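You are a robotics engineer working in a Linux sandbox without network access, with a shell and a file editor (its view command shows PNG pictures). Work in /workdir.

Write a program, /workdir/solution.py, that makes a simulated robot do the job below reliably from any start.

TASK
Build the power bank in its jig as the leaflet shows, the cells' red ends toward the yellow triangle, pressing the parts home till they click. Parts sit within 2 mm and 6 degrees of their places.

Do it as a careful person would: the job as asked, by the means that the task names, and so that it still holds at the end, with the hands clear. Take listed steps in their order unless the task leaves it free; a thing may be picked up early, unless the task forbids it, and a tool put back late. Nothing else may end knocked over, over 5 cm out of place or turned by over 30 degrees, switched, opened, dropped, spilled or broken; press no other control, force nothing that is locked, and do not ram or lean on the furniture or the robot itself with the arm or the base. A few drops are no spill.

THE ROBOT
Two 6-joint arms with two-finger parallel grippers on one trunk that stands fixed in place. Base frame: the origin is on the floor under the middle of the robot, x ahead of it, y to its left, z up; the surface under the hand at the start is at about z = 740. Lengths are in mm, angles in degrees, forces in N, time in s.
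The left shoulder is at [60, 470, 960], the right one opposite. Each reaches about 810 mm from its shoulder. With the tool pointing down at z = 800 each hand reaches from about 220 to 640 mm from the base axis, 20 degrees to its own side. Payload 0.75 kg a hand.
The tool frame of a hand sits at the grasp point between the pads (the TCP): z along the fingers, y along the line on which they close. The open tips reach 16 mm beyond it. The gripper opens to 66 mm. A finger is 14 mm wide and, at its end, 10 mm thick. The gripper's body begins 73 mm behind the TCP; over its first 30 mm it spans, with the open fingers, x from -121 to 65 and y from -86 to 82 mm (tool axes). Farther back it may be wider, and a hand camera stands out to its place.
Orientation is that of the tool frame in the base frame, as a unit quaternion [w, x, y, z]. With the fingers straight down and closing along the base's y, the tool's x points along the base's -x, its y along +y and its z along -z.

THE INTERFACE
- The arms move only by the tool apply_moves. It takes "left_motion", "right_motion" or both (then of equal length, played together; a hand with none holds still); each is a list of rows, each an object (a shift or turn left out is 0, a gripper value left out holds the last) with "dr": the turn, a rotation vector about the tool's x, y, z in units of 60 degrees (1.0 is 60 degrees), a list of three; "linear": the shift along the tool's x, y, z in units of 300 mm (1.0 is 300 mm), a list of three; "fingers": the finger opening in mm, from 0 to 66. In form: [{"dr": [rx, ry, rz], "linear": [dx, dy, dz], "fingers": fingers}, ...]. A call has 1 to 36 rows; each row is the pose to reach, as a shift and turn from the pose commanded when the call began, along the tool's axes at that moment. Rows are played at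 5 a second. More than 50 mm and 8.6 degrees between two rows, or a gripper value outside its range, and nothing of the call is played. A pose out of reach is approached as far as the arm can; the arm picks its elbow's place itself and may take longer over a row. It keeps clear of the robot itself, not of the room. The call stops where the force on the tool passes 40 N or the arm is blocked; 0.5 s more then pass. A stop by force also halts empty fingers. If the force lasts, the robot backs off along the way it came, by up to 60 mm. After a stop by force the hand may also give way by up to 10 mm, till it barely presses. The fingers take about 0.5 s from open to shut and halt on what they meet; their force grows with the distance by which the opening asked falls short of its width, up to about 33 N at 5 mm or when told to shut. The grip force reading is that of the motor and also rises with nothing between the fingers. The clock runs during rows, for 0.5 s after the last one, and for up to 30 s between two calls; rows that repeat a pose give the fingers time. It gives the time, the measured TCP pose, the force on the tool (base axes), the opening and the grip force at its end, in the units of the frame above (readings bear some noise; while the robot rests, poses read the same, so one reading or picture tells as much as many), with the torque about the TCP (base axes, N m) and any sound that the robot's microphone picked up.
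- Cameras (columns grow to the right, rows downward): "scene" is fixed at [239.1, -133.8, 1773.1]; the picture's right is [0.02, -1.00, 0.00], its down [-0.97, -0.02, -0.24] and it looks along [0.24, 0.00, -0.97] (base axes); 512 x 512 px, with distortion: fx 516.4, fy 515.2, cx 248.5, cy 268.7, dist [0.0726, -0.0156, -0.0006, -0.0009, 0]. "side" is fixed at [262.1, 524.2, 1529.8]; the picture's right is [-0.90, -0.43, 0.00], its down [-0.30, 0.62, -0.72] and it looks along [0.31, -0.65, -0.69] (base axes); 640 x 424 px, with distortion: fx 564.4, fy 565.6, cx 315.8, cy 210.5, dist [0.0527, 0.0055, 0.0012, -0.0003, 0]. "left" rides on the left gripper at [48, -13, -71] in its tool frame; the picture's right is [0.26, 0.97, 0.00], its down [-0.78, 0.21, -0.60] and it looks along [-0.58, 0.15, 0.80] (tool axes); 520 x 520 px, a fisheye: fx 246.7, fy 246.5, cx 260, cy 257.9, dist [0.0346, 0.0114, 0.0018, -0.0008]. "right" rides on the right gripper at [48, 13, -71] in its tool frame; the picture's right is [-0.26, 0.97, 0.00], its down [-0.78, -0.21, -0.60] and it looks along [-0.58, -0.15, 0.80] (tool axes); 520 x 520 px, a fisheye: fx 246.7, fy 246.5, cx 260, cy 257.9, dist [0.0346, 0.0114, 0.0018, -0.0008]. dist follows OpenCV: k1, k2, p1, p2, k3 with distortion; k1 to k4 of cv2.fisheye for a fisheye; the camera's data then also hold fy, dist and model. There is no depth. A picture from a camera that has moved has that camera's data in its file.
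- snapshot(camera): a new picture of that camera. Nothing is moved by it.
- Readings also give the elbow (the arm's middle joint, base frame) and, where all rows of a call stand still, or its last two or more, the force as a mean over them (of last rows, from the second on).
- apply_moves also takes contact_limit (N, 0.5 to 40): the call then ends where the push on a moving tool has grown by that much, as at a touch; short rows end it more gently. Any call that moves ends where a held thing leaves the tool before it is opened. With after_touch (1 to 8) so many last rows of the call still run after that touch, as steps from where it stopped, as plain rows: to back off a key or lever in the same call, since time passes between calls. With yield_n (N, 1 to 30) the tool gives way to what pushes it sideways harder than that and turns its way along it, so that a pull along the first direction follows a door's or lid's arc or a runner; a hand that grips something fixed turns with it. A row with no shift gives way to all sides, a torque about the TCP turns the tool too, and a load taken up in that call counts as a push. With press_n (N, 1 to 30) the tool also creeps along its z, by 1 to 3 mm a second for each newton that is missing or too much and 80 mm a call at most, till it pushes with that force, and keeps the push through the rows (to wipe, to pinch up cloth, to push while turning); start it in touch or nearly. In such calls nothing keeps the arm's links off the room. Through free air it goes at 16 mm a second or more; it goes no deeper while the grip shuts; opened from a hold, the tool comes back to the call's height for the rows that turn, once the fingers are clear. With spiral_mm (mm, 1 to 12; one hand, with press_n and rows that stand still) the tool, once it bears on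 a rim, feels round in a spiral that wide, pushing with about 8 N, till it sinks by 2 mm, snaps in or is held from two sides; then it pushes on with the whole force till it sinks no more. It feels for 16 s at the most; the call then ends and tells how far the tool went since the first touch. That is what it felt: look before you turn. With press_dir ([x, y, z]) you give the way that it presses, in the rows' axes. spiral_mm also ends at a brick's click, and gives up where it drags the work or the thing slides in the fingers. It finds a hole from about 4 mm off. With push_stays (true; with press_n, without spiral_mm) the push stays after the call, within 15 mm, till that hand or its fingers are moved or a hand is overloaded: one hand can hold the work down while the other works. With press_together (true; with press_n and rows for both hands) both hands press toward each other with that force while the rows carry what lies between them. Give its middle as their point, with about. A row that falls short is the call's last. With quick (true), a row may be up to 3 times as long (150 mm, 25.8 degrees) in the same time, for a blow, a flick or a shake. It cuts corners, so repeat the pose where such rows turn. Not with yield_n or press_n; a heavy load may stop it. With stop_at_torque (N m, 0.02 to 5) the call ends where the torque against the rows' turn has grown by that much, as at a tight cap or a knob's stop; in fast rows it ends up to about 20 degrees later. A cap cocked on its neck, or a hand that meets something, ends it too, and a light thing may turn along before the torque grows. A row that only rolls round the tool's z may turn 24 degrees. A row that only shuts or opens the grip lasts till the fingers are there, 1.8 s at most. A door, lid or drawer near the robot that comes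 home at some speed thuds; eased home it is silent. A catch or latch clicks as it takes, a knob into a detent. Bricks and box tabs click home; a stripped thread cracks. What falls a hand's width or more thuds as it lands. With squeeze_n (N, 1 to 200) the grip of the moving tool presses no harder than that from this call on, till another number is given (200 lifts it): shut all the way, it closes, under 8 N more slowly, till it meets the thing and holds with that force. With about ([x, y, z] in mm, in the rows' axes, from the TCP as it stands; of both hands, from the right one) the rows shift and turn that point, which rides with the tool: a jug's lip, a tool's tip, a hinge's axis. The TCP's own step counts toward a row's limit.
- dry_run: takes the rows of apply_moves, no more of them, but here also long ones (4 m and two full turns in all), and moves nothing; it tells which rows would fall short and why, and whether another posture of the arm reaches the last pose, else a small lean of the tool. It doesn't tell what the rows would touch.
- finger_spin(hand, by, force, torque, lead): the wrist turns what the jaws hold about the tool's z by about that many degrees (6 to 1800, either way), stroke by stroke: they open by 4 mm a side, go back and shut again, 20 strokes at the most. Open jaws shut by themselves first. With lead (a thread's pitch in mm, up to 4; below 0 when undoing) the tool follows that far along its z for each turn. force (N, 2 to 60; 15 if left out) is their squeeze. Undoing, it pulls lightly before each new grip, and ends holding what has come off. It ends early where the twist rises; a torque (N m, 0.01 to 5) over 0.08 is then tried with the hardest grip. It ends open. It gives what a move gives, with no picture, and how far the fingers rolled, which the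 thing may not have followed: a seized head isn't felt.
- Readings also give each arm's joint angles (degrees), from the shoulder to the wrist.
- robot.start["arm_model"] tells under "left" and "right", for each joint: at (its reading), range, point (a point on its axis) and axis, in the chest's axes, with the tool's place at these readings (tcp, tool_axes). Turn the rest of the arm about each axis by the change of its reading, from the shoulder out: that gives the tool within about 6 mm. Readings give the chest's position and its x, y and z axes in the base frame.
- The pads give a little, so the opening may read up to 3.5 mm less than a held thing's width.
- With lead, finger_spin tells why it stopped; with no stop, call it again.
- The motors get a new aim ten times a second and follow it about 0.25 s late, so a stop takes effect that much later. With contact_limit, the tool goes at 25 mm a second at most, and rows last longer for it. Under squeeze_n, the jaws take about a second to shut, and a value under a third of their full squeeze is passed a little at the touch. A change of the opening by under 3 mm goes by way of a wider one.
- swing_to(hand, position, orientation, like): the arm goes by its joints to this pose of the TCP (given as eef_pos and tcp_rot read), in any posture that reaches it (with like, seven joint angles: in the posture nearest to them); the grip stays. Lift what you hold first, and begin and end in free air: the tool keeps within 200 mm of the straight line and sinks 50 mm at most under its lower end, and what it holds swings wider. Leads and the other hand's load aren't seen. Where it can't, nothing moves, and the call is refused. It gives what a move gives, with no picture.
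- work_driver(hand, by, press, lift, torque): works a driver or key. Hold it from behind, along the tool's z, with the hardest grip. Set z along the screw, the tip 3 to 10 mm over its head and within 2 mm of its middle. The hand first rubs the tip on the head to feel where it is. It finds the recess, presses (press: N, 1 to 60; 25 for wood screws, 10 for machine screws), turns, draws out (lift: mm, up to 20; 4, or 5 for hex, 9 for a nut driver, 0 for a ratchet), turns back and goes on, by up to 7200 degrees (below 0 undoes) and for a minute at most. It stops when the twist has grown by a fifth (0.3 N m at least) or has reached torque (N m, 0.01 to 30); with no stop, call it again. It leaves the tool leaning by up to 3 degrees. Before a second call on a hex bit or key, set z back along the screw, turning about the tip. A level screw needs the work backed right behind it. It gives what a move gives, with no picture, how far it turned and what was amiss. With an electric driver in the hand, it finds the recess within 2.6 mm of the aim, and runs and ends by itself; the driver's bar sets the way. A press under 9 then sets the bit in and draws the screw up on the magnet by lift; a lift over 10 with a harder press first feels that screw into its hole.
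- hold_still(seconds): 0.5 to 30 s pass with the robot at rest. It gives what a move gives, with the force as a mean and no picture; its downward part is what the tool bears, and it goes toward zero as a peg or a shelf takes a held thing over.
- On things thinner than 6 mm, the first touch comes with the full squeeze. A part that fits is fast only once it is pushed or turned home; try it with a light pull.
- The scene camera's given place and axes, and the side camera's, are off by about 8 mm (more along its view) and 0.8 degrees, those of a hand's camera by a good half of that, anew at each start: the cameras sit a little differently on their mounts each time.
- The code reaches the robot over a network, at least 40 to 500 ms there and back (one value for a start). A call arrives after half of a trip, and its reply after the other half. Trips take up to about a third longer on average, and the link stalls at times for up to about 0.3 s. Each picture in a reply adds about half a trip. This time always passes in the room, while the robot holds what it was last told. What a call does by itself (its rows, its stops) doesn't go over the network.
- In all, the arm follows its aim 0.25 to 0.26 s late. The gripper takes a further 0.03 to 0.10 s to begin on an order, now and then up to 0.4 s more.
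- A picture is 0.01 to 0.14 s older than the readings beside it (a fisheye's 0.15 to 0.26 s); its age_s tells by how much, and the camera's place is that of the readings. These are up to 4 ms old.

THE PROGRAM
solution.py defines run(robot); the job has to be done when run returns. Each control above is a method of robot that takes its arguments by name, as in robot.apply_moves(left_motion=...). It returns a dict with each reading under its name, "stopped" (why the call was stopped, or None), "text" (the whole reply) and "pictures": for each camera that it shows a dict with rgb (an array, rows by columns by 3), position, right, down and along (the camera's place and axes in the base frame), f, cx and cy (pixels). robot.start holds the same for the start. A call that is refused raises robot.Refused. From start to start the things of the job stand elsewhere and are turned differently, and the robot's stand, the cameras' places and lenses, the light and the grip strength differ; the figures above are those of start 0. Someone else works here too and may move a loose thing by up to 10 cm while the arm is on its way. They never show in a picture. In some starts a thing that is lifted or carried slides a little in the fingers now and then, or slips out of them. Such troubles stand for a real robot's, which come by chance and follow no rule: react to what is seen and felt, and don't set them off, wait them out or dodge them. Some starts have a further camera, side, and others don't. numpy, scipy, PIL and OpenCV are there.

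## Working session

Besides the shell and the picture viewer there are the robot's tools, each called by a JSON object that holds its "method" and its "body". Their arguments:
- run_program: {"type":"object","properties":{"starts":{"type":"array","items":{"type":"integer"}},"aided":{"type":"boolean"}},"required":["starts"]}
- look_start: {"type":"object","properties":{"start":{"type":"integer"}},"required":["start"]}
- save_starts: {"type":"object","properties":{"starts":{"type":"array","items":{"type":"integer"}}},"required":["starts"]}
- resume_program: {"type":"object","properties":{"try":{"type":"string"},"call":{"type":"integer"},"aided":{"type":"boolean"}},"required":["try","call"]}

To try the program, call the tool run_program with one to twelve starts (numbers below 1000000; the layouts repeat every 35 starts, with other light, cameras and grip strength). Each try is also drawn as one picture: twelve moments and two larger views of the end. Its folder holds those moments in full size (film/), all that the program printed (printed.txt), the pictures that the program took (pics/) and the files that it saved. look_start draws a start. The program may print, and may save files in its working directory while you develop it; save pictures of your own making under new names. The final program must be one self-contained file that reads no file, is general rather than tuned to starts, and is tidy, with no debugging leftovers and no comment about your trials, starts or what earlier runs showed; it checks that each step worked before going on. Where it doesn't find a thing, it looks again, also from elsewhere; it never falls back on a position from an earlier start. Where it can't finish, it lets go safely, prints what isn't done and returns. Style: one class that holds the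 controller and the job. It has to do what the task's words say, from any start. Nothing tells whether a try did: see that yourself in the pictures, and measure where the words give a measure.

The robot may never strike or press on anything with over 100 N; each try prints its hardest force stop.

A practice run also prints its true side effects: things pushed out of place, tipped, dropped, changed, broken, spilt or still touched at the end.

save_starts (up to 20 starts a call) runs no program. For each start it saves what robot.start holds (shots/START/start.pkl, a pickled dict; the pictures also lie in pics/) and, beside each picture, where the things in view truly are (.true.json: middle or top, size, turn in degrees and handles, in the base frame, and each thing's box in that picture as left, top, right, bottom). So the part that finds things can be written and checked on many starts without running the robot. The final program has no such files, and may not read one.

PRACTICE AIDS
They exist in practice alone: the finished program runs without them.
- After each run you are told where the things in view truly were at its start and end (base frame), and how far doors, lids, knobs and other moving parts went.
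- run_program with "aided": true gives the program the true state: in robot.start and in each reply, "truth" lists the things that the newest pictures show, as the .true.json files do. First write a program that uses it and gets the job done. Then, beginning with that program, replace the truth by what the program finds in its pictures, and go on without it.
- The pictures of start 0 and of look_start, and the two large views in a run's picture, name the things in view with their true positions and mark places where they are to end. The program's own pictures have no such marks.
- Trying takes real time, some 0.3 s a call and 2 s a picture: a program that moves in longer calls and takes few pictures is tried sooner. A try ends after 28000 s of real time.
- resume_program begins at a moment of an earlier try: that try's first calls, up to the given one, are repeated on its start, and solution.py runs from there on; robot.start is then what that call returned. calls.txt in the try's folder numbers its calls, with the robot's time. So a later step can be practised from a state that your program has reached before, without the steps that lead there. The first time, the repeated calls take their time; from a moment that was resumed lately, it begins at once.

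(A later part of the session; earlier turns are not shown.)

```bash
cd /workdir; cat src/e_arms.py src/f_grips.py src/g_search.py
```

```text
# ----------------------------------------------------------------------- arms
# Joint angles are in degrees: waist, shoulder, elbow, swivel, pitch and roll.

LINK, CRANK, HAND, TIP = 300.0, 60.0, 200.0, 16.0
REACH = 591.0
JOINT_LOW = np.array([-120, -95, 10, -150, 12, -168])
JOINT_HIGH = np.array([120, 69, 165, 150, 121, 168])
STIFFNESS = np.array([100, 265, 227, 37, 37, 20]) * 1000 * DEG
FRICTION = np.array([0.09, 0.9, 0.3, 0.07, 0.14, 0.12])
DOWN = np.diag([-1.0, 1.0, -1.0, 1.0])


def tool_pose(shoulder, joints):
    waist, lift, elbow, swivel, pitch, roll = joints
    return (shift(*shoulder) @ turn(z=waist) @ turn(y=lift) @ shift(CRANK, 0, LINK) @ turn(y=elbow)
            @ shift(z=LINK) @ turn(z=swivel) @ turn(y=pitch) @ turn(z=roll) @ shift(z=HAND))


def joint_angles(shoulder, poses):
    """The joint angles for a tool pose, or for an array of them."""
    x, y, z = np.moveaxis(poses[..., :3, 3] - HAND * poses[..., :3, 2] - shoulder, -1, 0)
    upper, crank = np.hypot(LINK, CRANK), np.arctan2(CRANK, LINK)
    bend = np.arccos(np.clip((x * x + y * y + z * z - upper ** 2 - LINK ** 2) / (2 * upper * LINK), -1, 1))
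    lift = np.arctan2(np.hypot(x, y), z) - np.arctan2(LINK * np.sin(bend), upper + LINK * np.cos(bend))
    waist = np.arctan2(y, x)
    cosine, sine = np.cos(waist)[..., None], np.sin(waist)[..., None]
    out, aside = cosine * poses[..., 0, :] + sine * poses[..., 1, :], cosine * poses[..., 1, :] - sine * poses[..., 0, :]
    cosine, sine = np.cos(lift + bend)[..., None], np.sin(lift + bend)[..., None]
    across, along = cosine * out - sine * poses[..., 2, :], sine * out + cosine * poses[..., 2, :]
    return np.stack([waist, lift - crank, bend + crank, np.arctan2(aside[..., 2], across[..., 2]),
                     np.arccos(np.clip(along[..., 2], -1, 1)), np.arctan2(along[..., 1], -along[..., 0])], -1) / DEG


def within_reach(joints):
    least_elbow = 2 * np.arccos(REACH / (np.hypot(LINK, CRANK) + LINK)) + np.arctan2(CRANK, LINK)
    return (joints[..., 2] * DEG > least_elbow) & ((joints > JOINT_LOW) & (joints < JOINT_HIGH)).all(-1)


def droop(joints):
    """How far the motors must aim beyond the joints to bear the arm's weight."""
    upper, fore = np.sin(np.cumsum(joints[1:3]) * DEG)
    return np.array([0, -0.5 - 0.72 * upper - 0.54 * fore, -0.4 * fore, 0, 0, 0])


def joint_errors(calibration, joints):
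    """How far the links stand off their motors: a constant, and a sag under their own weight."""
    upper, fore, hand = np.moveaxis(np.sin(np.cumsum(joints[..., [1, 2, 4]], -1) * DEG), -1, 0)
    errors = np.zeros_like(joints) + calibration[:6]
    errors[..., [1, 2, 4]] += calibration[6:9] * np.stack([(upper + fore) / 2 - 0.7, fore - 0.8, hand], -1)
    return errors


def camera_mount(side, calibration):
    """The pose of a hand's camera in the tool frame; side is 1 on the left and -1 on the right."""
    axes = np.array([[0.2558 * side, 0.9667, 0], [-0.776, 0.2049 * side, -0.5965], [-0.5765, 0.1532 * side, 0.8026]])
    place = np.array([48, -13 * side, -71]) + calibration[9:12]
    return camera_pose(dict(right=axes[0], down=axes[1], along=axes[2], position=place)) @ turn(*calibration[12:15])


def read_pose(reply, name):
    w, *axis = unit(np.array(reply[name + "_tcp_rot"], float))
    return twist([*reply[name + "_eef_pos"], *(unit(np.array(axis)) * 2 * np.arctan2(np.linalg.norm(axis), w))])


def quaternion(pose):
    rotation = untwist(pose)[3:]
    angle = np.linalg.norm(rotation)
    return [float(value) for value in (np.cos(angle / 2), *(unit(rotation) * np.sin(angle / 2)))]


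def finger_bodies(tool, gap):
    """The two wedges, followed by the two bulks."""
    return [body(FINGERS[side][piece], tool @ shift(y=side * gap / 2)) for piece in (0, 1) for side in (1, -1)]


# ---------------------------------------------------------------------- grips

def skin(corners, spacing):
    """Points all over a solid with eight corners."""
    corners = corners.reshape(2, 2, 2, 3)
    counts = [int(np.linalg.norm(np.diff(corners, axis=axis), axis=-1).max() / spacing) + 2 for axis in range(3)]
    shares = np.array(list(product(*[np.linspace(0, 1, count) for count in counts])))
    shares = shares[((shares == 0) | (shares == 1)).any(1)]
    return np.einsum("in,jn,kn,ijkl->nl", *[np.array([1 - share, share]) for share in shares.T], corners)


WEDGE = np.where(box(0, 1, 0, 1, 0, 1)[:, 2:], box(-1, 9, 0.4, 2, 0, TIP), box(-18.7, 18.9, 4.9, 23.6, -34, 0))
FINGER_SKIN = np.vstack([skin(box(-7, 7, 0, 10, 13, TIP), 1.8), skin(box(-7, 7, 0, 10, -8, 10), 3.6), skin(WEDGE, 5)])
HAND_SKIN = np.vstack([skin(solid, 12) for solid in (
    box(-40, 40, -86, 86, -110, -73), box(30, 65, -33, 33, -100, -62), box(-121, -40, -36, 36, -120, -73),
    box(-22, 29, -50, 50, -73, -38), box(-45, 45, -45, 45, -240, -120))])
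HAND_ENDS = np.array([(-121, 0, -73, 1), (65, 0, -62, 1)])
CORNER, GRAIN = np.array([160.0, -520.0]), 0.5
MARGINS = (0.5, 1.5, 3.5, 8.0)


def relief_of(bodies):
    """Height maps of bodies, each grown sideways by one of the margins."""
    heights = np.full((1320, 1840), TABLE, np.float32)
    for thing in bodies:
        model, (rot, place) = thing.model, (thing.pose[:3, :3], thing.pose[:3, 3])
        for corners, planes in zip(model.solids, np.split(model.planes, model.starts[1:])):
            corners, normals = apply(thing.pose, corners), planes[:, :3] @ rot.T
            cells = np.round((corners[:, :2] - CORNER) / GRAIN).astype(np.int32)
            low, high = np.clip(cells.min(0), 0, heights.shape), np.clip(cells.max(0) + 1, 0, heights.shape)
            if (high <= low).any() or corners[:, 2].max() <= TABLE:
                continue
            x, y = (CORNER[axis] + GRAIN * np.arange(low[axis], high[axis]) for axis in (0, 1))
            top = np.full(high - low, corners[:, 2].max())
            for normal, offset in zip(normals, planes[:, 3] - normals @ place):
                if normal[2] > 0.1:
                    top = np.minimum(top, -(offset + normal[0] * x[:, None] + normal[1] * y) / normal[2])
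            covered = cv2.fillConvexPoly(np.zeros(top.shape, np.uint8), cv2.convexHull((cells - low)[:, ::-1].copy()), 1)
            window = heights[low[0]:high[0], low[1]:high[1]]
            np.maximum(window, top * covered, out=window, casting="unsafe")
    return [cv2.dilate(heights, np.ones((int(2 * margin / GRAIN) + 1,) * 2, np.uint8)) for margin in MARGINS]


def height_at(heights, points):
    cells = np.clip(((points[..., :2] - CORNER) / GRAIN + 0.5).astype(int), 0, np.array(heights.shape) - 1)
    return heights[cells[..., 0], cells[..., 1]]


def overlap(maps, points):
    """For each height map, how far the points must rise to be above it."""
    cells = np.clip(((points[:, :2] - CORNER) / GRAIN + 0.5).astype(int), 0, np.array(maps[0].shape) - 1)
    return np.array([(heights[cells[:, 0], cells[:, 1]] - points[:, 2]).max() for heights in maps])


def finger_overlap(relief, tool, gap):
    fingers = FINGER_SKIN + (0, gap / 2, 0)
    return overlap(relief[:3], apply(tool, np.vstack([fingers, fingers * (1, -1, 1)])))


def hand_overlap(relief, tool):
    return overlap(relief[3:], apply(tool, HAND_SKIN))[0] + 4


def apart(sort, first, second):
    """How far the corners of a kind of part lie apart in two poses, on the level and in height."""
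    corners = apply(first, sort.model.corners)
    gaps = np.array([np.abs(apply(second @ twin, sort.model.corners) - corners) for twin in sort.twins])
    gaps = gaps[(gaps ** 2).sum((1, 2)).argmin()]
    return np.hypot(gaps[:, 0], gaps[:, 1]).max(), gaps[:, 2].max()


def standing(model, pose, level):
    """A pose raised or lowered so that the model stands on a level."""
    return shift(z=level - apply(pose, model.corners)[:, 2].min()) @ pose


def leaning(model, pose, relief):
    """The pose in which a model comes to rest when it is lowered onto a relief."""
    points = apply(pose, skin(model.corners, 3))
    points = points[points[:, 2] < points[:, 2].min() + 1]
    levers = np.c_[np.ones(len(points)), points[:, :2] - pose[:2, 3]]
    rise, along, across = linprog([1, 0, 0], -levers, points[:, 2] - height_at(relief[0], points),
                                  bounds=[(None, None), (-0.5, 0.5), (-0.5, 0.5)]).x
    return shift(*pose[:3, 3]) @ twist([0, 0, rise, across, -along, 0]) @ shift(*-pose[:3, 3]) @ pose


def grips(width, yaw, point, depth, cost=0.0, corner=0, pitches=(0, 8, 16, 24, 32, 40, 47)):
    """Ways to pinch a part at a point, which the pads cover by depth.

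    With yaw 0 the fingers close along the part's y. Leaning pads meet the point with
    their middle, or with their lower or upper corner if corner is 1 or -1.
    """
    found = []
    for flip, pitch in product((0, 180), sorted({sign * pitch for pitch in pitches for sign in (1, -1)})):
        touch = np.array([np.sign(-pitch) * (6.5 - depth) * corner, 0, TIP - depth])
        pose = shift(*point) @ turn(z=yaw + flip) @ DOWN @ turn(y=pitch) @ shift(*-touch)
        found.append(Record(pose=pose, width=width, touch=touch, cost=cost))
    return found


def in_stances(stances, ways):
    """Grips that are given for a part as it lies in each of some stances."""
    return [Record(**dict(vars(way), pose=inverse(stance) @ way.pose)) for stance in stances for way in ways]


def tilting_grips(width, height, depth, corner):
    """Grips that lean so far that they can stand a part up or lay it down, from its top or its bottom."""
    return in_stances(FLAT, grips(width, 0, (0, 0, height), depth, 4, corner, (40, 45, 50, 56)))


def long_grips(width, places, height, depth, scale, cost=0, corner=0):
    """Grips across a long part; those far from its middle cost more."""
    return [way for x in places for way in grips(width, 0, (x, 0, height), depth, cost + (x / scale) ** 2, corner)]


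def kind(model, colour, ways, press, stances, twins=(np.eye(4),), rest=1.0):
    """A kind of part: its grips, where to press it, how it can lie, the turns that leave it as it is,
    and how far above its seat it lies till it is pressed."""
    return Record(model=model, colour=colour, grips=ways, press=press, stances=stances, twins=np.array(twins), rest=rest)


FLAT = (np.eye(4), turn(x=180))
ON_SIDE = (turn(y=90), turn(y=-90))
PANEL_GRIPS = (grips(6, 90, (0, 0, 7), 2.2) + grips(38.7, 0, (0, 0, 6), 2.5, 3, 1) + tilting_grips(38.7, 6, 1.2, -1)
               + in_stances(ON_SIDE, grips(18.6, 90, (0, 0, 0.8), 2, 1, 1) + grips(38.7, 0, (0, 0, 0), 1.3, 3, 1)))
KINDS = {
    "lower shell": kind(LOWER_SHELL, RUST, long_grips(47.8, (0, -25, -50), -1, 4, 25), None, FLAT, rest=0),
    "cell": kind(CELL, GREEN, long_grips(18, (0, 10, -10, 20, -20), 0, 2.5, 12) + long_grips(18, (0, 18, -18), 0, 1.2, 12, 6, 1),
                 (0, 0, 9), FLAT[:1], [turn(x=roll) for roll in (0, 8, -8, 16, -16, 22, -22, 28, -28, 33, -33)], 7),
    "charge board": kind(CHARGE_BOARD, NAVY, grips(40, 0, (0, 0, -1.7), 0.9, 0, 1) + grips(22, 90, (0, 0, -1.7), 0.9, 1, 1),
                         (0, 5, -0.6), FLAT),
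    "indicator": kind(INDICATOR, (135, 138, 140), grips(20, 0, (0, 0, 2), 2.2, 0, 1) + grips(12, 90, (0, 0, 2), 2.2, 0, 1)
                      + tilting_grips(20, 2.6, 1.2, 0), (0, 0, 4.8), FLAT + ON_SIDE),
    "button": kind(BUTTON, BLACK, grips(9, 0, (0, 0, 5), 2.2, 0, 1) + tilting_grips(9, 4, 2.2, -1)
                   + in_stances(ON_SIDE[:1], grips(9, 0, (0, 0, 0), 2, 1, 1) + grips(15, 90, (0, 0, 0.5), 2, 1, 1)), (0, 0, 7.5),
                   FLAT + ON_SIDE[:1], [turn(z=yaw) for yaw in range(0, 360, 30)]),
    "torch panel": kind(TORCH_PANEL, WHITE, PANEL_GRIPS, (0, 0, 9.3), FLAT[:1] + ON_SIDE, FLAT),
    "port panel": kind(PORT_PANEL, BLACK, PANEL_GRIPS, (0, 0, 9.3), FLAT + ON_SIDE),
    "upper shell": kind(UPPER_SHELL, ORANGE, long_grips(47.8, (0, -25, -50), 0.5, 3.5, 25), (0, 0, 5.4), FLAT),
    "window": kind(WINDOW, BLACK, grips(17, 90, (0, 0, 0.9), 1.3, 0, 1) + grips(25, 0, (0, 0, 0.9), 1.3, 0, 1),
                   (0, 0, 1.5), FLAT)}

# The leaflet's steps: each part with the place of its middle above the lower shell's underside.
STEPS = (("lower shell", 0, 0, 6.7), ("cell", -23.1, 11, 11), ("cell", 45.4, 11, 11), ("cell", -23.1, -11, 11),
         ("cell", 45.4, -11, 11), ("charge board", -69.2, 0, 10.2), ("indicator", -69.2, 6.85, 14.1),
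         ("button", -69.2, -12, 16.8), ("torch panel", 84.7, 0, 11.3), ("port panel", -84.7, 0, 11.3),
         ("upper shell", 0, 0, 16.6), ("window", -69.2, 6.85, 21.7))
BED = 19.4

# Where the parts board has stands for parts.
STANDS = {"lower shell": (-52, 108), "upper shell": (-52, 28), "charge board": (100, 108), "indicator": (100, 50),
          "window": (100, -40)}


def stand_of(name):
    return shift(*STANDS[name], CRADLES.high[2] - KINDS[name].model.low[2])


# --------------------------------------------------------------------- search

def level_grid(pose, length, width, grain):
    """Points that cover a rectangle around a pose, row by row along its x."""
    x, y = np.meshgrid(np.arange(-length / 2, length / 2, grain), np.arange(-width / 2, width / 2, grain), indexing="ij")
    return apply(pose, np.stack([x, y, 0 * x], -1))


def rendered(bodies, origin, grid):
    """The colours that bodies show from an origin toward a grid of points, and which body shows them."""
    _, colours, owners = cast(bodies, origin, unit(grid - origin).reshape(-1, 3))
    return colours.reshape(grid.shape).astype(np.float32), owners.reshape(grid.shape[:2])


def spot_fixture(view, bodies):
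    """The pose on the table in which bodies given about the origin best match a picture, and how well."""
    length, width, _ = 2 * bodies[0].model.high + 32
    patch = level_grid(np.eye(4), length, width, 4)
    pattern = rendered(bodies + [body(DESK, shift(-700, 0, -TABLE))], 1e4 * UP, patch)[0] @ OPPONENT.T
    tones, best = cv2.GaussianBlur(view.tones, None, 0.8), (0.0, None)
    for yaw in range(0, 360, 4):
        grid = level_grid(shift(450, 0, TABLE + 10) @ turn(z=yaw), 860, 860, 4)
        scores = cv2.matchTemplate(sample(tones, project(view, grid)), pattern, cv2.TM_CCOEFF_NORMED)
        cell = np.unravel_index(scores.argmax(), scores.shape)
        if scores[cell] > best[0]:
            best = scores[cell], shift(*grid[cell][:2], TABLE) @ turn(z=yaw) @ shift(*-patch[0, 0])
    return best


def unhidden(view):
    """The mask of a picture's pixels that are not taken up by the fingers."""
    mask = view.usable.copy()
    for finger in view.fingers:
        for corners in finger.model.solids:
            between = (corners[:, None] + corners).reshape(-1, 3) / 2
            cv2.fillConvexPoly(mask, cv2.convexHull(project(view, apply(finger.pose, between)).astype(np.int32)), 0)
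    return cv2.erode(mask, np.ones((9, 9), np.uint8))


def rough_fit(view, bodies):
    """The motion that lays the colours of bodies, and of the table around them, on a picture."""
    origin, mask = view.pose[:3, 3], unhidden(view).astype(np.float32)
    grid = np.vstack([level_grid(thing.pose, *(2 * thing.model.high[:2] + 50), 6).reshape(-1, 3) for thing in bodies[:2]])
    rays = unit(grid - origin)
    depth, colours, _ = cast(bodies, origin, rays)
    points, expected = origin + depth[:, None] * rays, colours @ OPPONENT.T
    weights = (100 / depth) ** 2
    handle = shift(*np.average(points, 0, weights))
    tones = cv2.GaussianBlur(view.tones, None, 1.5)

    def likeness(step):
        pixels = project(view, apply(handle @ twist(step) @ inverse(handle), points))[None]
        share = weights * sample(mask, pixels)[0] + 1e-9
        first, second = (values - np.average(values, 0, share) for values in (sample(tones, pixels)[0], expected))
        return share @ (first * second).sum(1) / np.sqrt(share @ (first ** 2).sum(1) * (share @ (second ** 2).sum(1)) + 1e-9)

    step = max((np.array([x, y, 0, 0, 0, 0.0]) for x, y in product(range(-36, 37, 12), repeat=2)), key=likeness)
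    best = likeness(step)
    for size in (6, 6, 6, 3, 3, 3, 3, 1.5, 1.5, 1.5, 1.5, 0.7, 0.7, 0.7):
        for change in np.vstack([np.eye(6), -np.eye(6)]) * size * spread(1, 1, 1, 0.4, 0.4, 0.4):
            score = likeness(step + change)
            if score > best:
                step, best = step + change, score
    return handle @ twist(step) @ inverse(handle)


def plan_view(view, scenery, grid):
    """A picture laid on a level grid, in the models' light, beside what the known things would show there."""
    def showing(*models):
        return np.isin(owners, [index for index, thing in enumerate(scenery) if any(thing.model is m for m in models)])

    expected, owners = rendered(scenery, view.pose[:3, 3], grid)
    pixels = project(view, grid)
    seen = sample(view.rgb, pixels).astype(np.float32)
    visible = (sample(unhidden(view), pixels, cv2.INTER_NEAREST) > 0) & (owners >= 0)
    ratio, tray = seen / np.maximum(expected, 1), visible & showing(TRAY)
    wood = visible & showing(DESK) & (seen[..., 0] > 1.2 * seen[..., 2]) & (seen[..., 0] > seen[..., 1])
    gain = np.median(ratio[wood if wood.sum() > 500 else visible], 0) if visible.any() else np.ones(3, np.float32)
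    if tray.sum() > 500:
        expected[tray] *= np.median(ratio[tray], 0) / gain
    barred = showing(*[thing.model for thing in scenery if thing.barred])
    return Record(seen=seen / gain, expected=expected, visible=visible & ~barred, ground=showing(DESK, TRAY), grid=grid,
                  origin=view.pose[:3, 3], novelty=sample(view.novelty, pixels))


def evidence(plan, colour):
    """How far each point of a plan view has changed toward a colour, from 0 to 1."""
    change, toward = (plan.seen - plan.expected) @ OPPONENT.T, (np.float32(colour) - plan.expected) @ OPPONENT.T
    size = np.maximum(np.linalg.norm(toward, axis=-1), 30)
    share = (change * toward).sum(-1) / size ** 2
    aside = np.linalg.norm(change - share[..., None] * toward, axis=-1) / size
    return np.clip(np.minimum(share, 1.1) - 0.8 * aside, 0, 1) * plan.visible


def regions(mask, closing, area):
    """The convex outlines of the large regions of a mask."""
    mask = cv2.morphologyEx(mask.astype(np.uint8), cv2.MORPH_OPEN, np.ones((3, 3), np.uint8))
    mask = cv2.morphologyEx(mask, cv2.MORPH_CLOSE, np.ones((closing, closing), np.uint8))
    contours = cv2.findContours(mask, cv2.RETR_EXTERNAL, cv2.CHAIN_APPROX_SIMPLE)[0]
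    return [cv2.convexHull(contour) for contour in contours if cv2.contourArea(contour) > area]


def prism(corners, bottom, top):
    return np.array([(x, y, z) for x, y in corners for z in (bottom, top)])


def obstacles_in(plan):
    """The board of another job with its load, and the leaflets, which lean back from their front edges."""
    def corners_of(contour):
        return plan.grid[tuple(cv2.approxPolyDP(contour, 2, True)[:, 0, ::-1].T)][:, :2]

    found, board = [], np.zeros(plan.ground.shape, np.uint8)
    bare = cv2.erode(plan.ground.astype(np.uint8), np.ones((7, 7), np.uint8)) > 0
    blue = regions((evidence(plan, BLUE) > 0.6) & (plan.seen[..., 2] > 1.15 * plan.seen[..., 0]) & bare, 9, 1200)
    if blue:
        rim = cv2.boxPoints(cv2.minAreaRect(np.vstack(blue)))
        cv2.fillConvexPoly(board, rim.astype(np.int32), 1)
        for size, height in ((1, 5), (13, 25)):
            for outer in regions(cv2.erode(board, np.ones((size, size), np.uint8)), 1, 100):
                found.append(body(shape((BLUE, prism(corners_of(outer), TABLE, TABLE + height))), np.eye(4), True))
    for contour in regions((evidence(plan, PAPER) > 0.4) & (board == 0) & bare, 5, 1200):
        corners = corners_of(contour)
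        sides = np.roll(corners, -1, 0) - corners
        backs = unit(np.stack([-sides[:, 1], sides[:, 0]], 1))
        backs *= np.sign(((corners.mean(0) - corners) * backs).sum(1))[:, None]
        front = (np.linalg.norm(sides, axis=1) * backs[:, 0] ** 3).argmax()
        edge = np.array([corners[front], corners[front] + sides[front]])
        solid = np.vstack([prism(edge, TABLE, TABLE + 2), prism(edge + 175 * backs[front], TABLE, TABLE + 245)])
        found.append(body(shape((PAPER, solid)), np.eye(4), True))
    return found


def candidates(plan, sort, count):
    """The likeliest places of a kind of part in a plan view, each turned along its longest side."""
    grain = np.linalg.norm(plan.grid[1, 0] - plan.grid[0, 0])
    signs = evidence(plan, sort.colour) * plan.novelty * (0.5 + 0.5 * cv2.erode(plan.ground.astype(np.float32), np.ones((3, 3))))
    length, width = np.sort(sort.model.high[:2] - sort.model.low[:2])[::-1] / grain
    reach = int(length / 2 + 9 / grain)
    x, y = np.indices((2 * reach + 1,) * 2) - reach
    scores = []
    for yaw in np.arange(0, 180, 10) * DEG:
        along, across = np.abs(x * np.cos(yaw) + y * np.sin(yaw)), np.abs(y * np.cos(yaw) - x * np.sin(yaw))
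        beyond = np.maximum(along - length / 2, across - width / 2) * grain
        inside, around = beyond < 0, (beyond > 2) & (beyond < 8)
        scores.append(cv2.filter2D(signs, -1, inside / inside.sum() - around / around.sum()))
    yaws = 10 * np.argmax(scores, 0) - 90 * (sort.model.high[1] > sort.model.high[0])
    scores, found = np.max(scores, 0), []
    for _ in range(count):
        cell = np.unravel_index(scores.argmax(), scores.shape)
        if scores[cell] > 0.06:
            found.append(Record(pose=shift(*plan.grid[cell]) @ turn(z=yaws[cell]), score=scores[cell]))
        scores[np.linalg.norm(plan.grid - plan.grid[cell], axis=-1) < max(length * grain * 0.6, 14)] = 0
    return found


def red_end_first(views, pose):
    """A cell's pose, turned end for end if the pictures show the red end behind."""
    redness = 0.0
    for view in views:
        toward = (view.pose[:3, 3] - pose[:3, 3]) @ pose[:3, :3] * (0, 1, 1)
        ends = apply(pose, np.array([[(side * x, 0, 0) for x in range(26, 32)] for side in (1, -1)]) + 9 * unit(toward))
        pixels = project(view, ends)
        if sample(unhidden(view), pixels, cv2.INTER_NEAREST).all():
            red, green, _ = np.moveaxis(sample(view.rgb, pixels) + 1.0, -1, 0)
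            redness += np.median(np.log(red / green), 1) @ (1, -1)
    return pose @ turn(z=180) if redness < -0.5 else pose


def placings(plan, sort, margin):
    """The poses on a plan view's level in which a kind of part best explains its colours.

    They are sought up to margin cells from the middle of the view.
    """
    seen, ground = plan.seen @ OPPONENT.T, plan.expected @ OPPONENT.T
    unexplained = np.minimum(((seen - ground) ** 2).sum(-1), ((np.float32(sort.colour) @ OPPONENT.T - ground) ** 2).sum(-1))
    visible = plan.visible.astype(np.float32)
    layers = np.dstack([seen, unexplained - (seen ** 2).sum(-1)]).astype(np.float32) * visible[..., None]
    patch, middle, found = plan.grid[margin:-margin, margin:-margin], plan.grid.mean((0, 1)), []
    for stance in sort.stances:
        scores, poses = [], []
        for yaw in range(0, 360, 10):
            pose = standing(sort.model, shift(*middle) @ turn(z=yaw) @ stance, middle[2])
            colours, owners = rendered([body(sort.model, pose)], plan.origin, patch)
            tones = colours @ OPPONENT.T
            match = (cv2.matchTemplate(layers, np.dstack([2 * tones, owners >= 0]).astype(np.float32), cv2.TM_CCORR)
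                     - cv2.matchTemplate(visible, (tones ** 2).sum(-1), cv2.TM_CCORR))
            cell = np.unravel_index(match.argmax(), match.shape)
            scores.append(match[cell])
            poses.append(shift(*(plan.grid[cell] - patch[0, 0])) @ pose)
        before, after = np.roll(scores, 1), np.roll(scores, -1)
        peaks = np.flatnonzero((scores >= before) & (scores >= after))
        for index in sorted(peaks, key=lambda peak: -scores[peak])[:2]:
            yaw = 5 * (after - before)[index] / max(2 * scores[index] - (before + after)[index], 1e-6)
            found.append((scores[index], spun(poses[index], yaw)))
    best = max(score for score, _ in found)
    return [pose for score, pose in found if score >= best - 0.6 * abs(best)]
```

```bash
cd /workdir; cat src/h_control.py
```

```text
# ------------------------------------------------------------ controller and job

CALIBRATION_SPREAD = np.r_[1.5, 2, 2, 2.5, 2.5, 2.5, 1, 1, 1, 4, 4, 4, 0.6, 0.6, 0.6]
CRUISE = 835.0
DETOUR_COST = 4.0
GOOD_MATCH, POOR_MATCH = 0.65, 0.45

# Where each arm takes the pictures that calibrate it: offsets from the jig or the parts board, and a yaw.
LEFT_STOPS = ((0, -20, 170, 0), (-60, 0, 90, -90), (0, 20, 80, -170), (-80, -60, 130, 70), (40, 0, 80, 0), (-50, 0, 70, -30))
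RIGHT_STOPS = ((-40, -40, 190, 0), (-100, -100, 100, 90), (80, -120, 100, 170), (-100, 60, 130, -70), (60, -60, 90, 0),
               (-120, -120, 80, 30))


def cheapest_route(taking, leaving):
    """The cost and the steps of the cheapest way from place 0 to place 1.

    The arguments hold a cost for each place and each way to hold. A step tells whether
    the part is left or taken, at which place, and in which way.
    """
    rest = np.where(np.arange(len(taking)) == 1, 0, np.inf)
    for _ in range(4):
        onward = (leaving + rest[:, None]).min(0) + DETOUR_COST
        rest = (taking + onward).min(1)
        rest[1] = 0
    steps, place = [], 0
    while place != 1 and np.isfinite(rest[place]):
        way = (taking[place] + onward).argmin()
        goal = (leaving[:, way] + rest).argmin()
        steps, place = steps + [(0, place, way), (1, goal, way)], goal
    return rest[0], steps


class Mishap(Exception):
    """A step did not go as planned."""


class PowerBankBuilder:
    """Drives the two arms and does the job."""

    def __init__(self, robot):
        self.robot = robot
        self.left, self.right = self.arms = [self.new_arm("left", 1, 0), self.new_arm("right", -1, 15)]
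        self.jig = Record(name="jig", model=JIG, pose=None, slots=slice(30, 33))
        self.tray = Record(name="parts board", model=TRAY, pose=None, slots=slice(33, 36))
        self.state = np.zeros(36)
        self.covariance = np.diag(np.r_[CALIBRATION_SPREAD, CALIBRATION_SPREAD, 20, 20, 3, 20, 20, 3] ** 2)
        self.parts = [Record(name=name, kind=KINDS[name], model=KINDS[name].model, seat=shift(*place), pose=None,
                             last_seen=None, done=False, in_hand=None, grip=None) for name, *place in STEPS]
        self.obstacles, self.first_tones, self.calibrated, self.clicks = [], {}, False, 0
        self.note(robot.start)

    def new_arm(self, name, side, first_slot):
        start = self.robot.start
        shoulder = np.round(np.add(start["arm_model"][name]["point"][1], start["chest position"]))
        return Record(name=name, side=side, shoulder=shoulder, slots=slice(first_slot, first_slot + 15),
                      command=read_pose(start, name), joints=None, gap=66.0, force=None, held=None, parked=False,
                      lead=np.zeros(6), bias=np.zeros(6))

    # ------------------------------------------------------------------ motion

    def note(self, reply):
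        """Takes over the readings of a reply."""
        self.clicks += "snap" in str(reply.get("heard"))
        for arm in self.arms:
            if arm.name + "_eef_pos" in reply:
                arm.joints = joint_angles(arm.shoulder, read_pose(reply, arm.name))
                arm.gap, arm.force = reply[arm.name + "_finger_gap"], np.array(reply[arm.name + "_force"])
        return reply

    def hand(self, arm, joints=None, state=None):
        """Where the tool truly is."""
        joints = arm.joints if joints is None else joints
        calibration = (self.state if state is None else state)[arm.slots]
        return tool_pose(arm.shoulder, joints + joint_errors(calibration, joints))

    def holder(self, part):
        return next((arm for arm in self.arms if arm.held is part), None)

    def solve(self, arm, pose):
        """The motor angles that truly bring the tool to a pose."""
        links = joint_angles(arm.shoulder, pose)
        calibration = self.state[arm.slots]
        return links - joint_errors(calibration, links - joint_errors(calibration, links))

    def reaches(self, arm, pose):
        return within_reach(self.solve(arm, pose))

    def aim(self, arm, joints):
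        """The command under which the motors come to rest at these angles."""
        return joints + droop(joints) + FRICTION * arm.lead + arm.bias

    def synchronise(self, arm):
        """Gives the arm an absolute command, from which the relative ones are reckoned."""
        arm.lead, arm.bias = np.zeros(6), np.zeros(6)
        arm.command = tool_pose(arm.shoulder, self.aim(arm, arm.joints))
        try:
            self.note(self.robot.swing_to(hand=arm.name, position=arm.command[:3, 3].tolist(),
                                          orientation=quaternion(arm.command)))
        except self.robot.Refused:
            pass

    def play(self, arm, aims, gap=None, **options):
        """Commands the motors through a list of joint angles."""
        path = [arm.command]
        for aim in aims:
            last = path[-1]
            step = untwist(inverse(last) @ tool_pose(arm.shoulder, aim))
            count = int(max(np.linalg.norm(step[:3]) / 46, np.linalg.norm(step[3:]) / DEG / 8)) + 1
            path += [last @ twist(step * (index + 1) / count) for index in range(count)]
        for begin in range(1, len(path), 20):
            poses = path[begin:begin + 20]
            steps = [untwist(inverse(arm.command) @ pose) for pose in poses]
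            rows = [dict(linear=(step[:3] / 300).tolist(), dr=(step[3:] / DEG / 60).tolist()) for step in steps]
            if gap is not None:
                rows = [dict(row, fingers=float(gap)) for row in rows]
            reply = self.note(self.robot.apply_moves(**{arm.name + "_motion": rows}, **options))
            arm.command = poses[-1]
            if reply["stopped"]:
                arm.command = read_pose(reply, arm.name)
                raise Mishap(f"the {arm.name} arm was stopped: {reply['stopped']}")

    def glide(self, arm, path, gap=None, free=True, holds=1):
        """Follows joint angles, leading each motor by its friction; in free air it learns what is missing."""
        aims, last = [], arm.joints
        for joints in path:
            arm.lead = np.clip(arm.lead + (joints - last) / 0.005, -1, 1)
            aims.append(self.aim(arm, joints))
            last = joints
        self.play(arm, aims + aims[-1:] * holds, gap)
        if free:
            arm.bias = arm.bias + 0.45 * np.clip(last - arm.joints, -3, 3)
            if np.abs(arm.bias).max() > 1.8:
                self.synchronise(arm)

    def line(self, arm, start, goal, stride):
        """Joint angles along which the tool goes straight, while its roll joint turns evenly."""
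        first, last = self.hand(arm, start), self.hand(arm, goal)
        lean = np.arccos(np.clip(first[:3, 2] @ last[:3, 2], -1, 1)) / DEG
        swing = np.abs(goal - start)[[0, 3, 5]].sum() + lean
        count = int(np.ceil(max(np.linalg.norm((last - first)[:3, 3]) / stride, swing / 6.5, 1)))
        path = []
        for share in np.arange(1, count + 1) / count:
            pose = self.hand(arm, start + share * (goal - start))
            pose[:3, 3] = (first + share * (last - first))[:3, 3]
            joints = self.solve(arm, pose)
            path.append(joints if joints[2] > min(start[2], goal[2]) - 3 else start + share * (goal - start))
        return path

    def move(self, arm, *poses, stride=35.0, gap=None, free=True):
        path, start = [], arm.joints
        for pose in poses:
            path += self.line(arm, start, self.solve(arm, pose), stride)
            start = path[-1]
        self.glide(arm, path, gap, free, holds=2)

    def swing_in(self, arm, pose, point, rise=5.0, free=True):
        """Comes down on a pose slowly, rocking about a point of the tool so that no joint sticks."""
        pivot = shift(*apply(pose, point)) @ turn(z=self.solve(arm, pose)[0])
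        start = self.solve(arm, shift(z=rise) @ pivot @ turn(x=1.1, y=-1.1) @ inverse(pivot) @ pose)
        path = self.line(arm, arm.joints, start, 3.0) + self.line(arm, start, self.solve(arm, pose), rise / 7.5)
        self.glide(arm, path, free=free, holds=3)

    def miss(self, arm, pose, point):
        """How far a point of the tool is from where a pose has it."""
        return apply(self.hand(arm), point) - apply(pose, point)

    def settle(self, arm, pose, point, tolerance, tries=6):
        """Swings in until a point of the tool is in its place."""
        for _ in range(tries):
            if np.linalg.norm(self.miss(arm, pose, point) * (1, 1, 0.6)) < tolerance:
                return True
            self.swing_in(arm, pose, point)
            tolerance *= 1.1
        return False

    def above(self, arm, pose):
        """A pose at cruising height over another, drawn in toward the shoulder as far as needed."""
        inward = unit((arm.shoulder - pose[:3, 3]) * (1, 1, 0))
        for step in range(0, 120, 10):
            raised = shift(*(step * inward + UP * max(CRUISE - pose[2, 3], 0))) @ pose
            if self.reaches(arm, raised):
                break
        return raised

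    def way_out(self, arm, pose):
        """The poses that lead up from a pose, and back from the leaflets to where the hand can turn."""
        raised = self.above(arm, pose)
        limit = min([thing.model.low[0] - 100 for thing in self.obstacles if thing.model.high[2] > CRUISE], default=np.inf)
        drawn = shift(min(limit - raised[0, 3], 0)) @ raised
        return [raised, drawn] if raised[0, 3] > limit + 5 and self.reaches(arm, drawn) else [raised]

    def travel(self, arm, pose, gap=None):
        """Goes up, across and down to a pose."""
        here = self.hand(arm)
        if np.hypot(*(pose - here)[:2, 3]) < 15 and np.linalg.norm(untwist(inverse(here) @ pose)[3:]) < 10 * DEG:
            self.move(arm, pose, stride=12, gap=gap)
        else:
            self.move(arm, *self.way_out(arm, here), *self.way_out(arm, pose)[::-1], pose, stride=30, gap=gap)

    def park(self, arm):
        if not arm.parked:
            self.travel(arm, shift(300, arm.side * 600, 900) @ DOWN)
            arm.parked = True

    def take_turn(self, arm):
        """Gets the other arm out of the way."""
        self.park(self.right if arm is self.left else self.left)
        arm.parked = False

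    def set_gap(self, arm, gap, **options):
        self.play(arm, [joint_angles(arm.shoulder, arm.command)] * 3, gap, **options)

    def push(self, arm, pose, point, force):
        """Bears down with a point of the tool, which is kept over the place that a pose gives it."""
        joints = self.solve(arm, shift(z=self.miss(arm, pose, point)[2]) @ pose)
        heights = np.array([apply(self.hand(arm, joints + step), point)[2] for step in np.eye(7, 6) * 0.01])
        wind = (heights[6] - heights[:6]) * force / (0.01 * DEG) / STIFFNESS
        arm.lead = np.clip(wind / 0.1, -1, 1)
        start, goal = joint_angles(arm.shoulder, arm.command), self.aim(arm, joints) + wind
        self.play(arm, [start + (goal - start) * share for share in (0.3, 0.6, 0.8, 1, 1, 1)])

    def relax(self, arm):
        arm.lead = np.zeros(6)
        self.play(arm, [self.aim(arm, arm.joints)])
```

```bash
cd /workdir; cat src/i_sight.py
```

```text
    # ------------------------------------------------------------------- sight

    def scenery(self, *without):
        """The bodies of all things whose place is known."""
        things = [thing for thing in [self.jig, self.tray] + self.parts
                  if thing.pose is not None and not any(thing is other for other in without)]
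        fixed = [body(CRADLES, self.tray.pose), body(DESK, np.eye(4))]
        return [body(thing.model, thing.pose) for thing in things] + self.obstacles + fixed

    def aim_view(self, view):
        """Gives a hand camera's picture the pose that the calibration has for it."""
        arm = view.arm
        tool = self.hand(arm, view.joints)
        view.pose = tool @ camera_mount(arm.side, self.state[arm.slots])
        view.fingers = finger_bodies(tool, view.gap)
        if arm.held:
            arm.held.pose = tool @ arm.held.in_hand

    def snapshot(self, arm):
        view = view_of(self.note(self.robot.snapshot(camera=arm.name))["pictures"][arm.name])
        rows, columns = np.indices(view.usable.shape)
        view.usable[(np.hypot(columns - view.centre[0], rows - view.centre[1]) > 285) | (rows > 450)] = 0
        view.arm, view.joints, view.gap = arm, arm.joints, arm.gap
        self.aim_view(view)
        return view

    def landmark_pose(self, landmark, state):
        x, y, yaw = state[landmark.slots]
        return shift(x, y, TABLE) @ turn(z=yaw)

    def learn(self, view, found, predict, floor):
        """Kalman update by a fit; predict gives the fitted thing in the camera's frame for a state."""
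        handle = inverse(view.pose) @ found.handle @ twist(found.step)
        seen = inverse(view.pose) @ found.motion @ view.pose @ predict(self.state)
        damping = np.linalg.inv(np.eye(6) + found.information * floor ** 2)
        information, pull = damping @ found.information, damping @ found.pull
        prior, state = np.linalg.inv(self.covariance), self.state.copy()

        def offset(values):
            return untwist(inverse(handle) @ predict(values) @ inverse(seen) @ handle)

        for _ in range(2):
            now = offset(state)
            slopes = np.array([offset(state + step) - now for step in np.eye(len(state)) * 0.01]).T / 0.01
            covariance = np.linalg.inv(prior + slopes.T @ information @ slopes)
            state = state + covariance @ (slopes.T @ (pull - information @ now) - prior @ (state - self.state))
        self.state, self.covariance = state, (covariance + covariance.T) / 2
        self.place_landmarks()

    def place_landmarks(self):
        """Puts the jig and the parts board where the calibration has them; the parts go along."""
        for landmark in (self.jig, self.tray):
            pose = self.landmark_pose(landmark, self.state)
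            for part in self.parts:
                if part.pose is not None and part.done == (landmark is self.jig):
                    part.pose = pose @ inverse(landmark.pose) @ part.pose
            landmark.pose = pose

    def calibrate_mount(self, arm, views):
        """Finds where the camera sits from the fingers, which stay sharp in the mean of several pictures."""
        def mount(state):
            return camera_mount(arm.side, state[arm.slots])

        view = Record(**vars(views[0]))
        view.tones, view.pose, view.fingers = np.mean([v.tones for v in views], 0), mount(self.state), []
        fingers = finger_bodies(np.eye(4), np.mean([v.gap for v in views]))
        trials = [fit([view], fingers[:2], fingers[2:] + [body(BACKDROP, np.eye(4))], shift(z=TIP),
                      spread(5, 5, 5, 0.5, 0.5, 0.5), 12, (8, 5, 3, 2), np.r_[depth * view.pose[:3, 2], 0, 0, 0])
                  for depth in (0, -5, 5, -10, 10)]
        found = max(trials, key=lambda trial: trial.score)
        if found.score > 0.8:
            self.learn(view, found, lambda state: inverse(mount(state)), spread(0.12, 0.12, 0.2, 0.4, 0.4, 0.3))
        return found.score > 0.8

    def register(self, arm, view, landmark, guess=np.eye(4)):
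        """Fits the jig or the parts board in a picture and refines the calibration by it."""
        group = [body(landmark.model, guess @ landmark.pose)]
        others = [body(thing.model, guess @ thing.pose) for thing in self.scenery(landmark)]
        edges = outline(view, group, others)
        if edges.weight.sum() < 50:
            return False
        handle = shift(*np.average(edges.points, 0, np.linalg.norm(edges.points - view.pose[:3, 3], axis=1) ** -2))
        found = fit([view], group, others, handle, spread(3, 3, 3, 1, 1, 1), 0, (6, 4, 3, 2), rigid=True)
        if found.score < 0.6:
            return False

        def predict(state):
            camera = self.hand(arm, view.joints, state) @ camera_mount(arm.side, state[arm.slots])
            return inverse(camera) @ self.landmark_pose(landmark, state)

        found.motion = found.motion @ guess
        self.learn(view, found, predict, spread(0.4, 0.4, 0.5, 0.2, 0.2, 0.15))
        self.aim_view(view)
        return True

    def look(self, arm):
        """A picture of a hand's camera, calibrated by the jig and the parts board in it."""
        self.place_landmarks()
        view = self.snapshot(arm)
        for landmark in (self.jig, self.tray):
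            self.register(arm, view, landmark)
        return view

    def viewpoint(self, arm, point, yaw, offset=(0, 0, 0)):
        """A tool pose that has a point at an offset, turned by yaw and leaning no more than the reach asks."""
        outward = turn(z=np.arctan2(*(point - arm.shoulder)[1::-1]) / DEG)
        for lean in range(0, 45, 5):
            pose = shift(*point) @ outward @ turn(y=-lean) @ inverse(outward) @ turn(z=yaw) @ DOWN
            pose = pose @ inverse(shift(*offset))
            if np.isfinite(self.strain(arm, pose)):
                return pose
        return None

    def overview(self, camera="scene"):
        """A picture of a fixed camera with both arms out of the way; what has changed since its first is marked."""
        if camera not in self.robot.start["pictures"]:
            raise Mishap(f"there is no {camera} camera")
        for arm in self.arms:
            self.park(arm)
        view = view_of(self.robot.snapshot(camera=camera)["pictures"][camera])
        change = cv2.GaussianBlur(view.tones - self.first_tones.setdefault(camera, view.tones), None, 1.5)
        view.novelty = np.clip(np.linalg.norm(change, axis=-1) / 6, 1, 3)
        if self.calibrated:
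            self.align(view)
        return view

    def find_fixtures(self, view):
        """Finds the jig and the parts board, up to the error in the camera's place, which both share."""
        stocked = [body(KINDS[name].model, stand_of(name)) for name in STANDS]
        for landmark, extras in ((self.tray, stocked), (self.jig, [])):
            score, pose = spot_fixture(view, [body(landmark.model, np.eye(4))] + extras)
            if score < 0.55:
                raise Mishap(f"the {landmark.name} is not to be seen")
            others = [body(thing.model, pose @ thing.pose) for thing in extras] + [body(DESK, np.eye(4))]
            pose = fit([view], [body(landmark.model, pose)], others, pose, spread(5, 5, 0.1, 0.1, 0.1, 3), 0,
                       (4, 3, 2), rigid=True).motion @ pose
            self.state[landmark.slots] = *pose[:2, 3], heading(pose)
            landmark.pose = self.landmark_pose(landmark, self.state)
        x, y = (self.jig.pose - self.tray.pose)[:2, 3] * DEG
        shared = np.array([[1, 0, -y], [0, 1, x], [0, 0, 1], [1, 0, 0], [0, 1, 0], [0, 0, 1]]) * (15, 15, 1.5)
        self.covariance[30:, 30:] = shared @ shared.T + np.diag([2, 2, 0.7] * 2) ** 2
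        for part in self.parts:
            if part.name in STANDS:
                part.pose = self.tray.pose @ stand_of(part.name)

    def calibrate(self, arm, views, landmarks):
        """Calibrates an arm by its pictures; tells in how many of them the first landmark was found."""
        for first in (1, 0):
            self.calibrate_mount(arm, views[first::2])
        found = 0
        for view in views:
            for landmark in landmarks:
                self.aim_view(view)
                guess = rough_fit(view, self.scenery()) if found < 4 else np.eye(4)
                found += self.register(arm, view, landmark, guess) and landmark is landmarks[0]
        return found

    def survey(self, arm, landmarks, stops):
        """Calibrates an arm from several stops, each an offset from the first landmark and a yaw."""
        self.take_turn(arm)
        for turned in (0, 25):
            views = []
            for *offset, yaw in stops:
                pose = self.viewpoint(arm, landmarks[0].pose[:3, 3] + offset, yaw - np.sign(yaw + 1) * turned)
                if pose is not None:
                    self.travel(arm, pose, (66, 24)[len(views) % 2])
                    views.append(self.snapshot(arm))
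            if len(views) > 1 and self.calibrate(arm, views, landmarks) > 2:
                return
        raise Mishap(f"the {arm.name} camera does not find the {landmarks[0].name}")

    def align(self, view):
        """Corrects the pose of a fixed camera by the jig and the parts board."""
        group = [body(landmark.model, landmark.pose) for landmark in (self.jig, self.tray)]
        found = fit([view], group, self.scenery(self.jig, self.tray), view.pose, spread(8, 8, 12, 1, 1, 1.5), 40,
                    (4, 3, 2), rigid=True)
        view.pose = inverse(found.motion) @ view.pose
        return found.score

    def map_obstacles(self, view):
        self.obstacles = []
        grid = level_grid(shift(self.tray.pose[0, 3] + 130, self.tray.pose[1, 3], TABLE + 2), 580, 1100, 2)
        self.obstacles = obstacles_in(plan_view(view, self.scenery(), grid))

    def prepare(self):
        """Finds the jig and the parts board, calibrates both arms and maps what stands around."""
        for arm in self.arms:
            self.synchronise(arm)
        view = self.overview()
        try:
            self.find_fixtures(view)
        except Mishap:
            view = self.overview("side")
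            self.find_fixtures(view)
        self.map_obstacles(view)
        self.survey(self.left, (self.jig, self.tray), LEFT_STOPS)
        self.survey(self.right, (self.tray, self.jig), RIGHT_STOPS)
        self.calibrated = True
        self.map_obstacles(self.overview())

    # ----------------------------------------------------------- finding parts

    def lookouts(self, place):
        """Two arms with tool poses from which to see a place from different sides, best across its x axis."""
        point, options = place[:3, 3], []
        relief = [np.maximum(heights, TABLE + 24) for heights in relief_of(self.scenery())]
        for arm, yaw in product(self.arms, range(0, 360, 30)):
            pose = self.viewpoint(arm, point, yaw, (-15, 0, 45))
            if pose is not None:
                rise = max(finger_overlap(relief, pose, 66)[2] + 12, hand_overlap(relief, pose) + 5, 0)
                pose = shift(z=rise) @ pose
                sight = unit((pose @ camera_mount(arm.side, self.state[arm.slots]))[:3, 3] - point)
                cost = 0.15 * self.strain(arm, pose) + rise / 20 + 0.3 * arm.parked + abs(self.solve(arm, pose)[5] - arm.joints[5]) / 1000
                options.append(Record(arm=arm, pose=pose, sight=sight, cost=cost))
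        options = [option for option in options if np.isfinite(option.cost)]

        def cost_of(pair):
            first, second = pair
            between = first.sight - second.sight
            return (1.1 * first.cost + second.cost + 2 * (first.arm is not second.arm)
                    - 3 * abs(between @ place[:3, 0]) - 3 * np.linalg.norm(between))

        return min(product(options, options), key=cost_of, default=())

    def locate(self, part, views, place):
        """The best fit of a part near a place, whichever way it lies there; its last pose is favoured."""
        model, others = part.model, self.scenery(part)
        relief, size = relief_of(others), np.linalg.norm(model.high - model.low)
        level, grain = height_at(relief[0], place[:3, 3]), max(0.8, size / 70)
        grid = level_grid(shift(*place[:2, 3], min(level, TABLE + 45)), size + 75, size + 75, grain)
        plan = plan_view(views[0], others, grid)
        guesses = [(3, pose) for pose in (part.last_seen, self.seat_of(part))
                   if pose is not None and np.hypot(*(pose - place)[:2, 3]) < 25]
        for pose in placings(plan, part.kind, int(25 / grain)):
            sight = pose[:3, 3] - plan.origin
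            rise = min(height_at(relief[0], pose[:3, 3]), TABLE + 45) - grid[0, 0, 2]
            pose = shift(*(sight * rise / sight[2])) @ pose
            tilted, bonus = leaning(model, pose, relief), -4 * (pose[2, 2] < -0.5)
            guesses += [(bonus, pose)] + [(bonus, tilted)] * int(np.abs(apply(tilted - pose, model.corners)).max() > 2)
        best = Record(merit=-np.inf, score=0.0, pose=None)
        for bonus, pose in guesses:
            found = fit(views, [body(model, pose)], others, shift(*pose[:3, 3]), spread(3, 3, 1.5, 3, 3, 5), 4, (7, 4, 3, 2))
            merit = (found.score - 0.3) * found.count + bonus
            if found.count and merit > best.merit:
                best = Record(merit=merit, score=found.score, pose=found.motion @ pose)
        if model is CELL and best.pose is not None:
            best.pose = red_end_first(views, best.pose)
        return best

    def inspect(self, part, place):
        """Looks at a place from two sides and fits a part there."""
        views = []
        for lookout in self.lookouts(place):
            self.take_turn(lookout.arm)
            self.travel(lookout.arm, lookout.pose, 66)
            views.append(self.look(lookout.arm))
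        for view in views:
            self.aim_view(view)
        return self.locate(part, views, place) if views else Record(merit=-np.inf, score=0.0, pose=None)

    def places_for(self, part, view):
        """The places in a picture where a part may lie."""
        grid = level_grid(shift(self.tray.pose[0, 3] + 110, self.tray.pose[1, 3] + 50, TABLE + 11), 600, 760, 1.5)
        return [spot.pose for spot in candidates(plan_view(view, self.scenery(part), grid), part.kind, 3)]

    def searched_places(self, part, view):
        """Where to look for a part: where it was, then where the scene camera and the hands see something like it."""
        if part.last_seen is not None:
            yield part.last_seen
        if view is not None:
            yield from self.places_for(part, view)
        yield from self.places_for(part, self.overview())
        for arm, landmark in ((self.right, self.tray), (self.left, self.jig)):
            for ahead in (-60, 100):
                pose = self.viewpoint(arm, landmark.pose[:3, 3] + (ahead, 0, 200), 0)
                if pose is not None:
                    self.take_turn(arm)
                    self.travel(arm, pose, 66)
                    yield from self.places_for(part, self.look(arm))[:2]

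    def find(self, part, view=None):
        part.pose, best, tried = None, Record(merit=-np.inf, score=0.0, pose=None), []
        for place in self.searched_places(part, view):
            if all(np.hypot(*(place - other)[:2, 3]) > 12 for other in tried):
                tried.append(place)
                best = max(best, self.inspect(part, place), key=lambda found: found.score)
            if best.score > (GOOD_MATCH if len(tried) < 3 else POOR_MATCH):
                break
        if best.score < POOR_MATCH:
            raise Mishap(f"the {part.name} is not to be found")
        part.pose = part.last_seen = best.pose

    def still_there(self, part, view):
        """Whether a picture is explained better with a part in its place than without it."""
        plan = plan_view(view, self.scenery(part), level_grid(shift(*part.pose[:3, 3]), 200, 200, 1.5))
        colours, owners = rendered([body(part.model, part.pose)], plan.origin, plan.grid)
        seen, covered = plan.seen @ OPPONENT.T, (owners >= 0) & plan.visible
        errors = [np.linalg.norm(seen - cv2.GaussianBlur(expected @ OPPONENT.T, None, 1), axis=-1)[covered].sum()
                  for expected in (np.where(covered[..., None], colours, plan.expected), plan.expected)]
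        return errors[0] < errors[1]

    def take_stock(self):
        """Looks over the table and finds the loose parts that have not been seen yet or have moved, large ones first."""
        view = self.overview()
        for part in sorted(self.parts, key=lambda part: -np.prod(part.model.high - part.model.low)):
            if not part.done and (part.pose is None or part.last_seen is None or not self.still_there(part, view)):
                self.lose(part)
                self.find(part, view)

    def lose(self, part):
        """Forgets where a part is, except as the first place to look."""
        if part.pose is not None:
            part.pose, part.last_seen = None, part.pose
```

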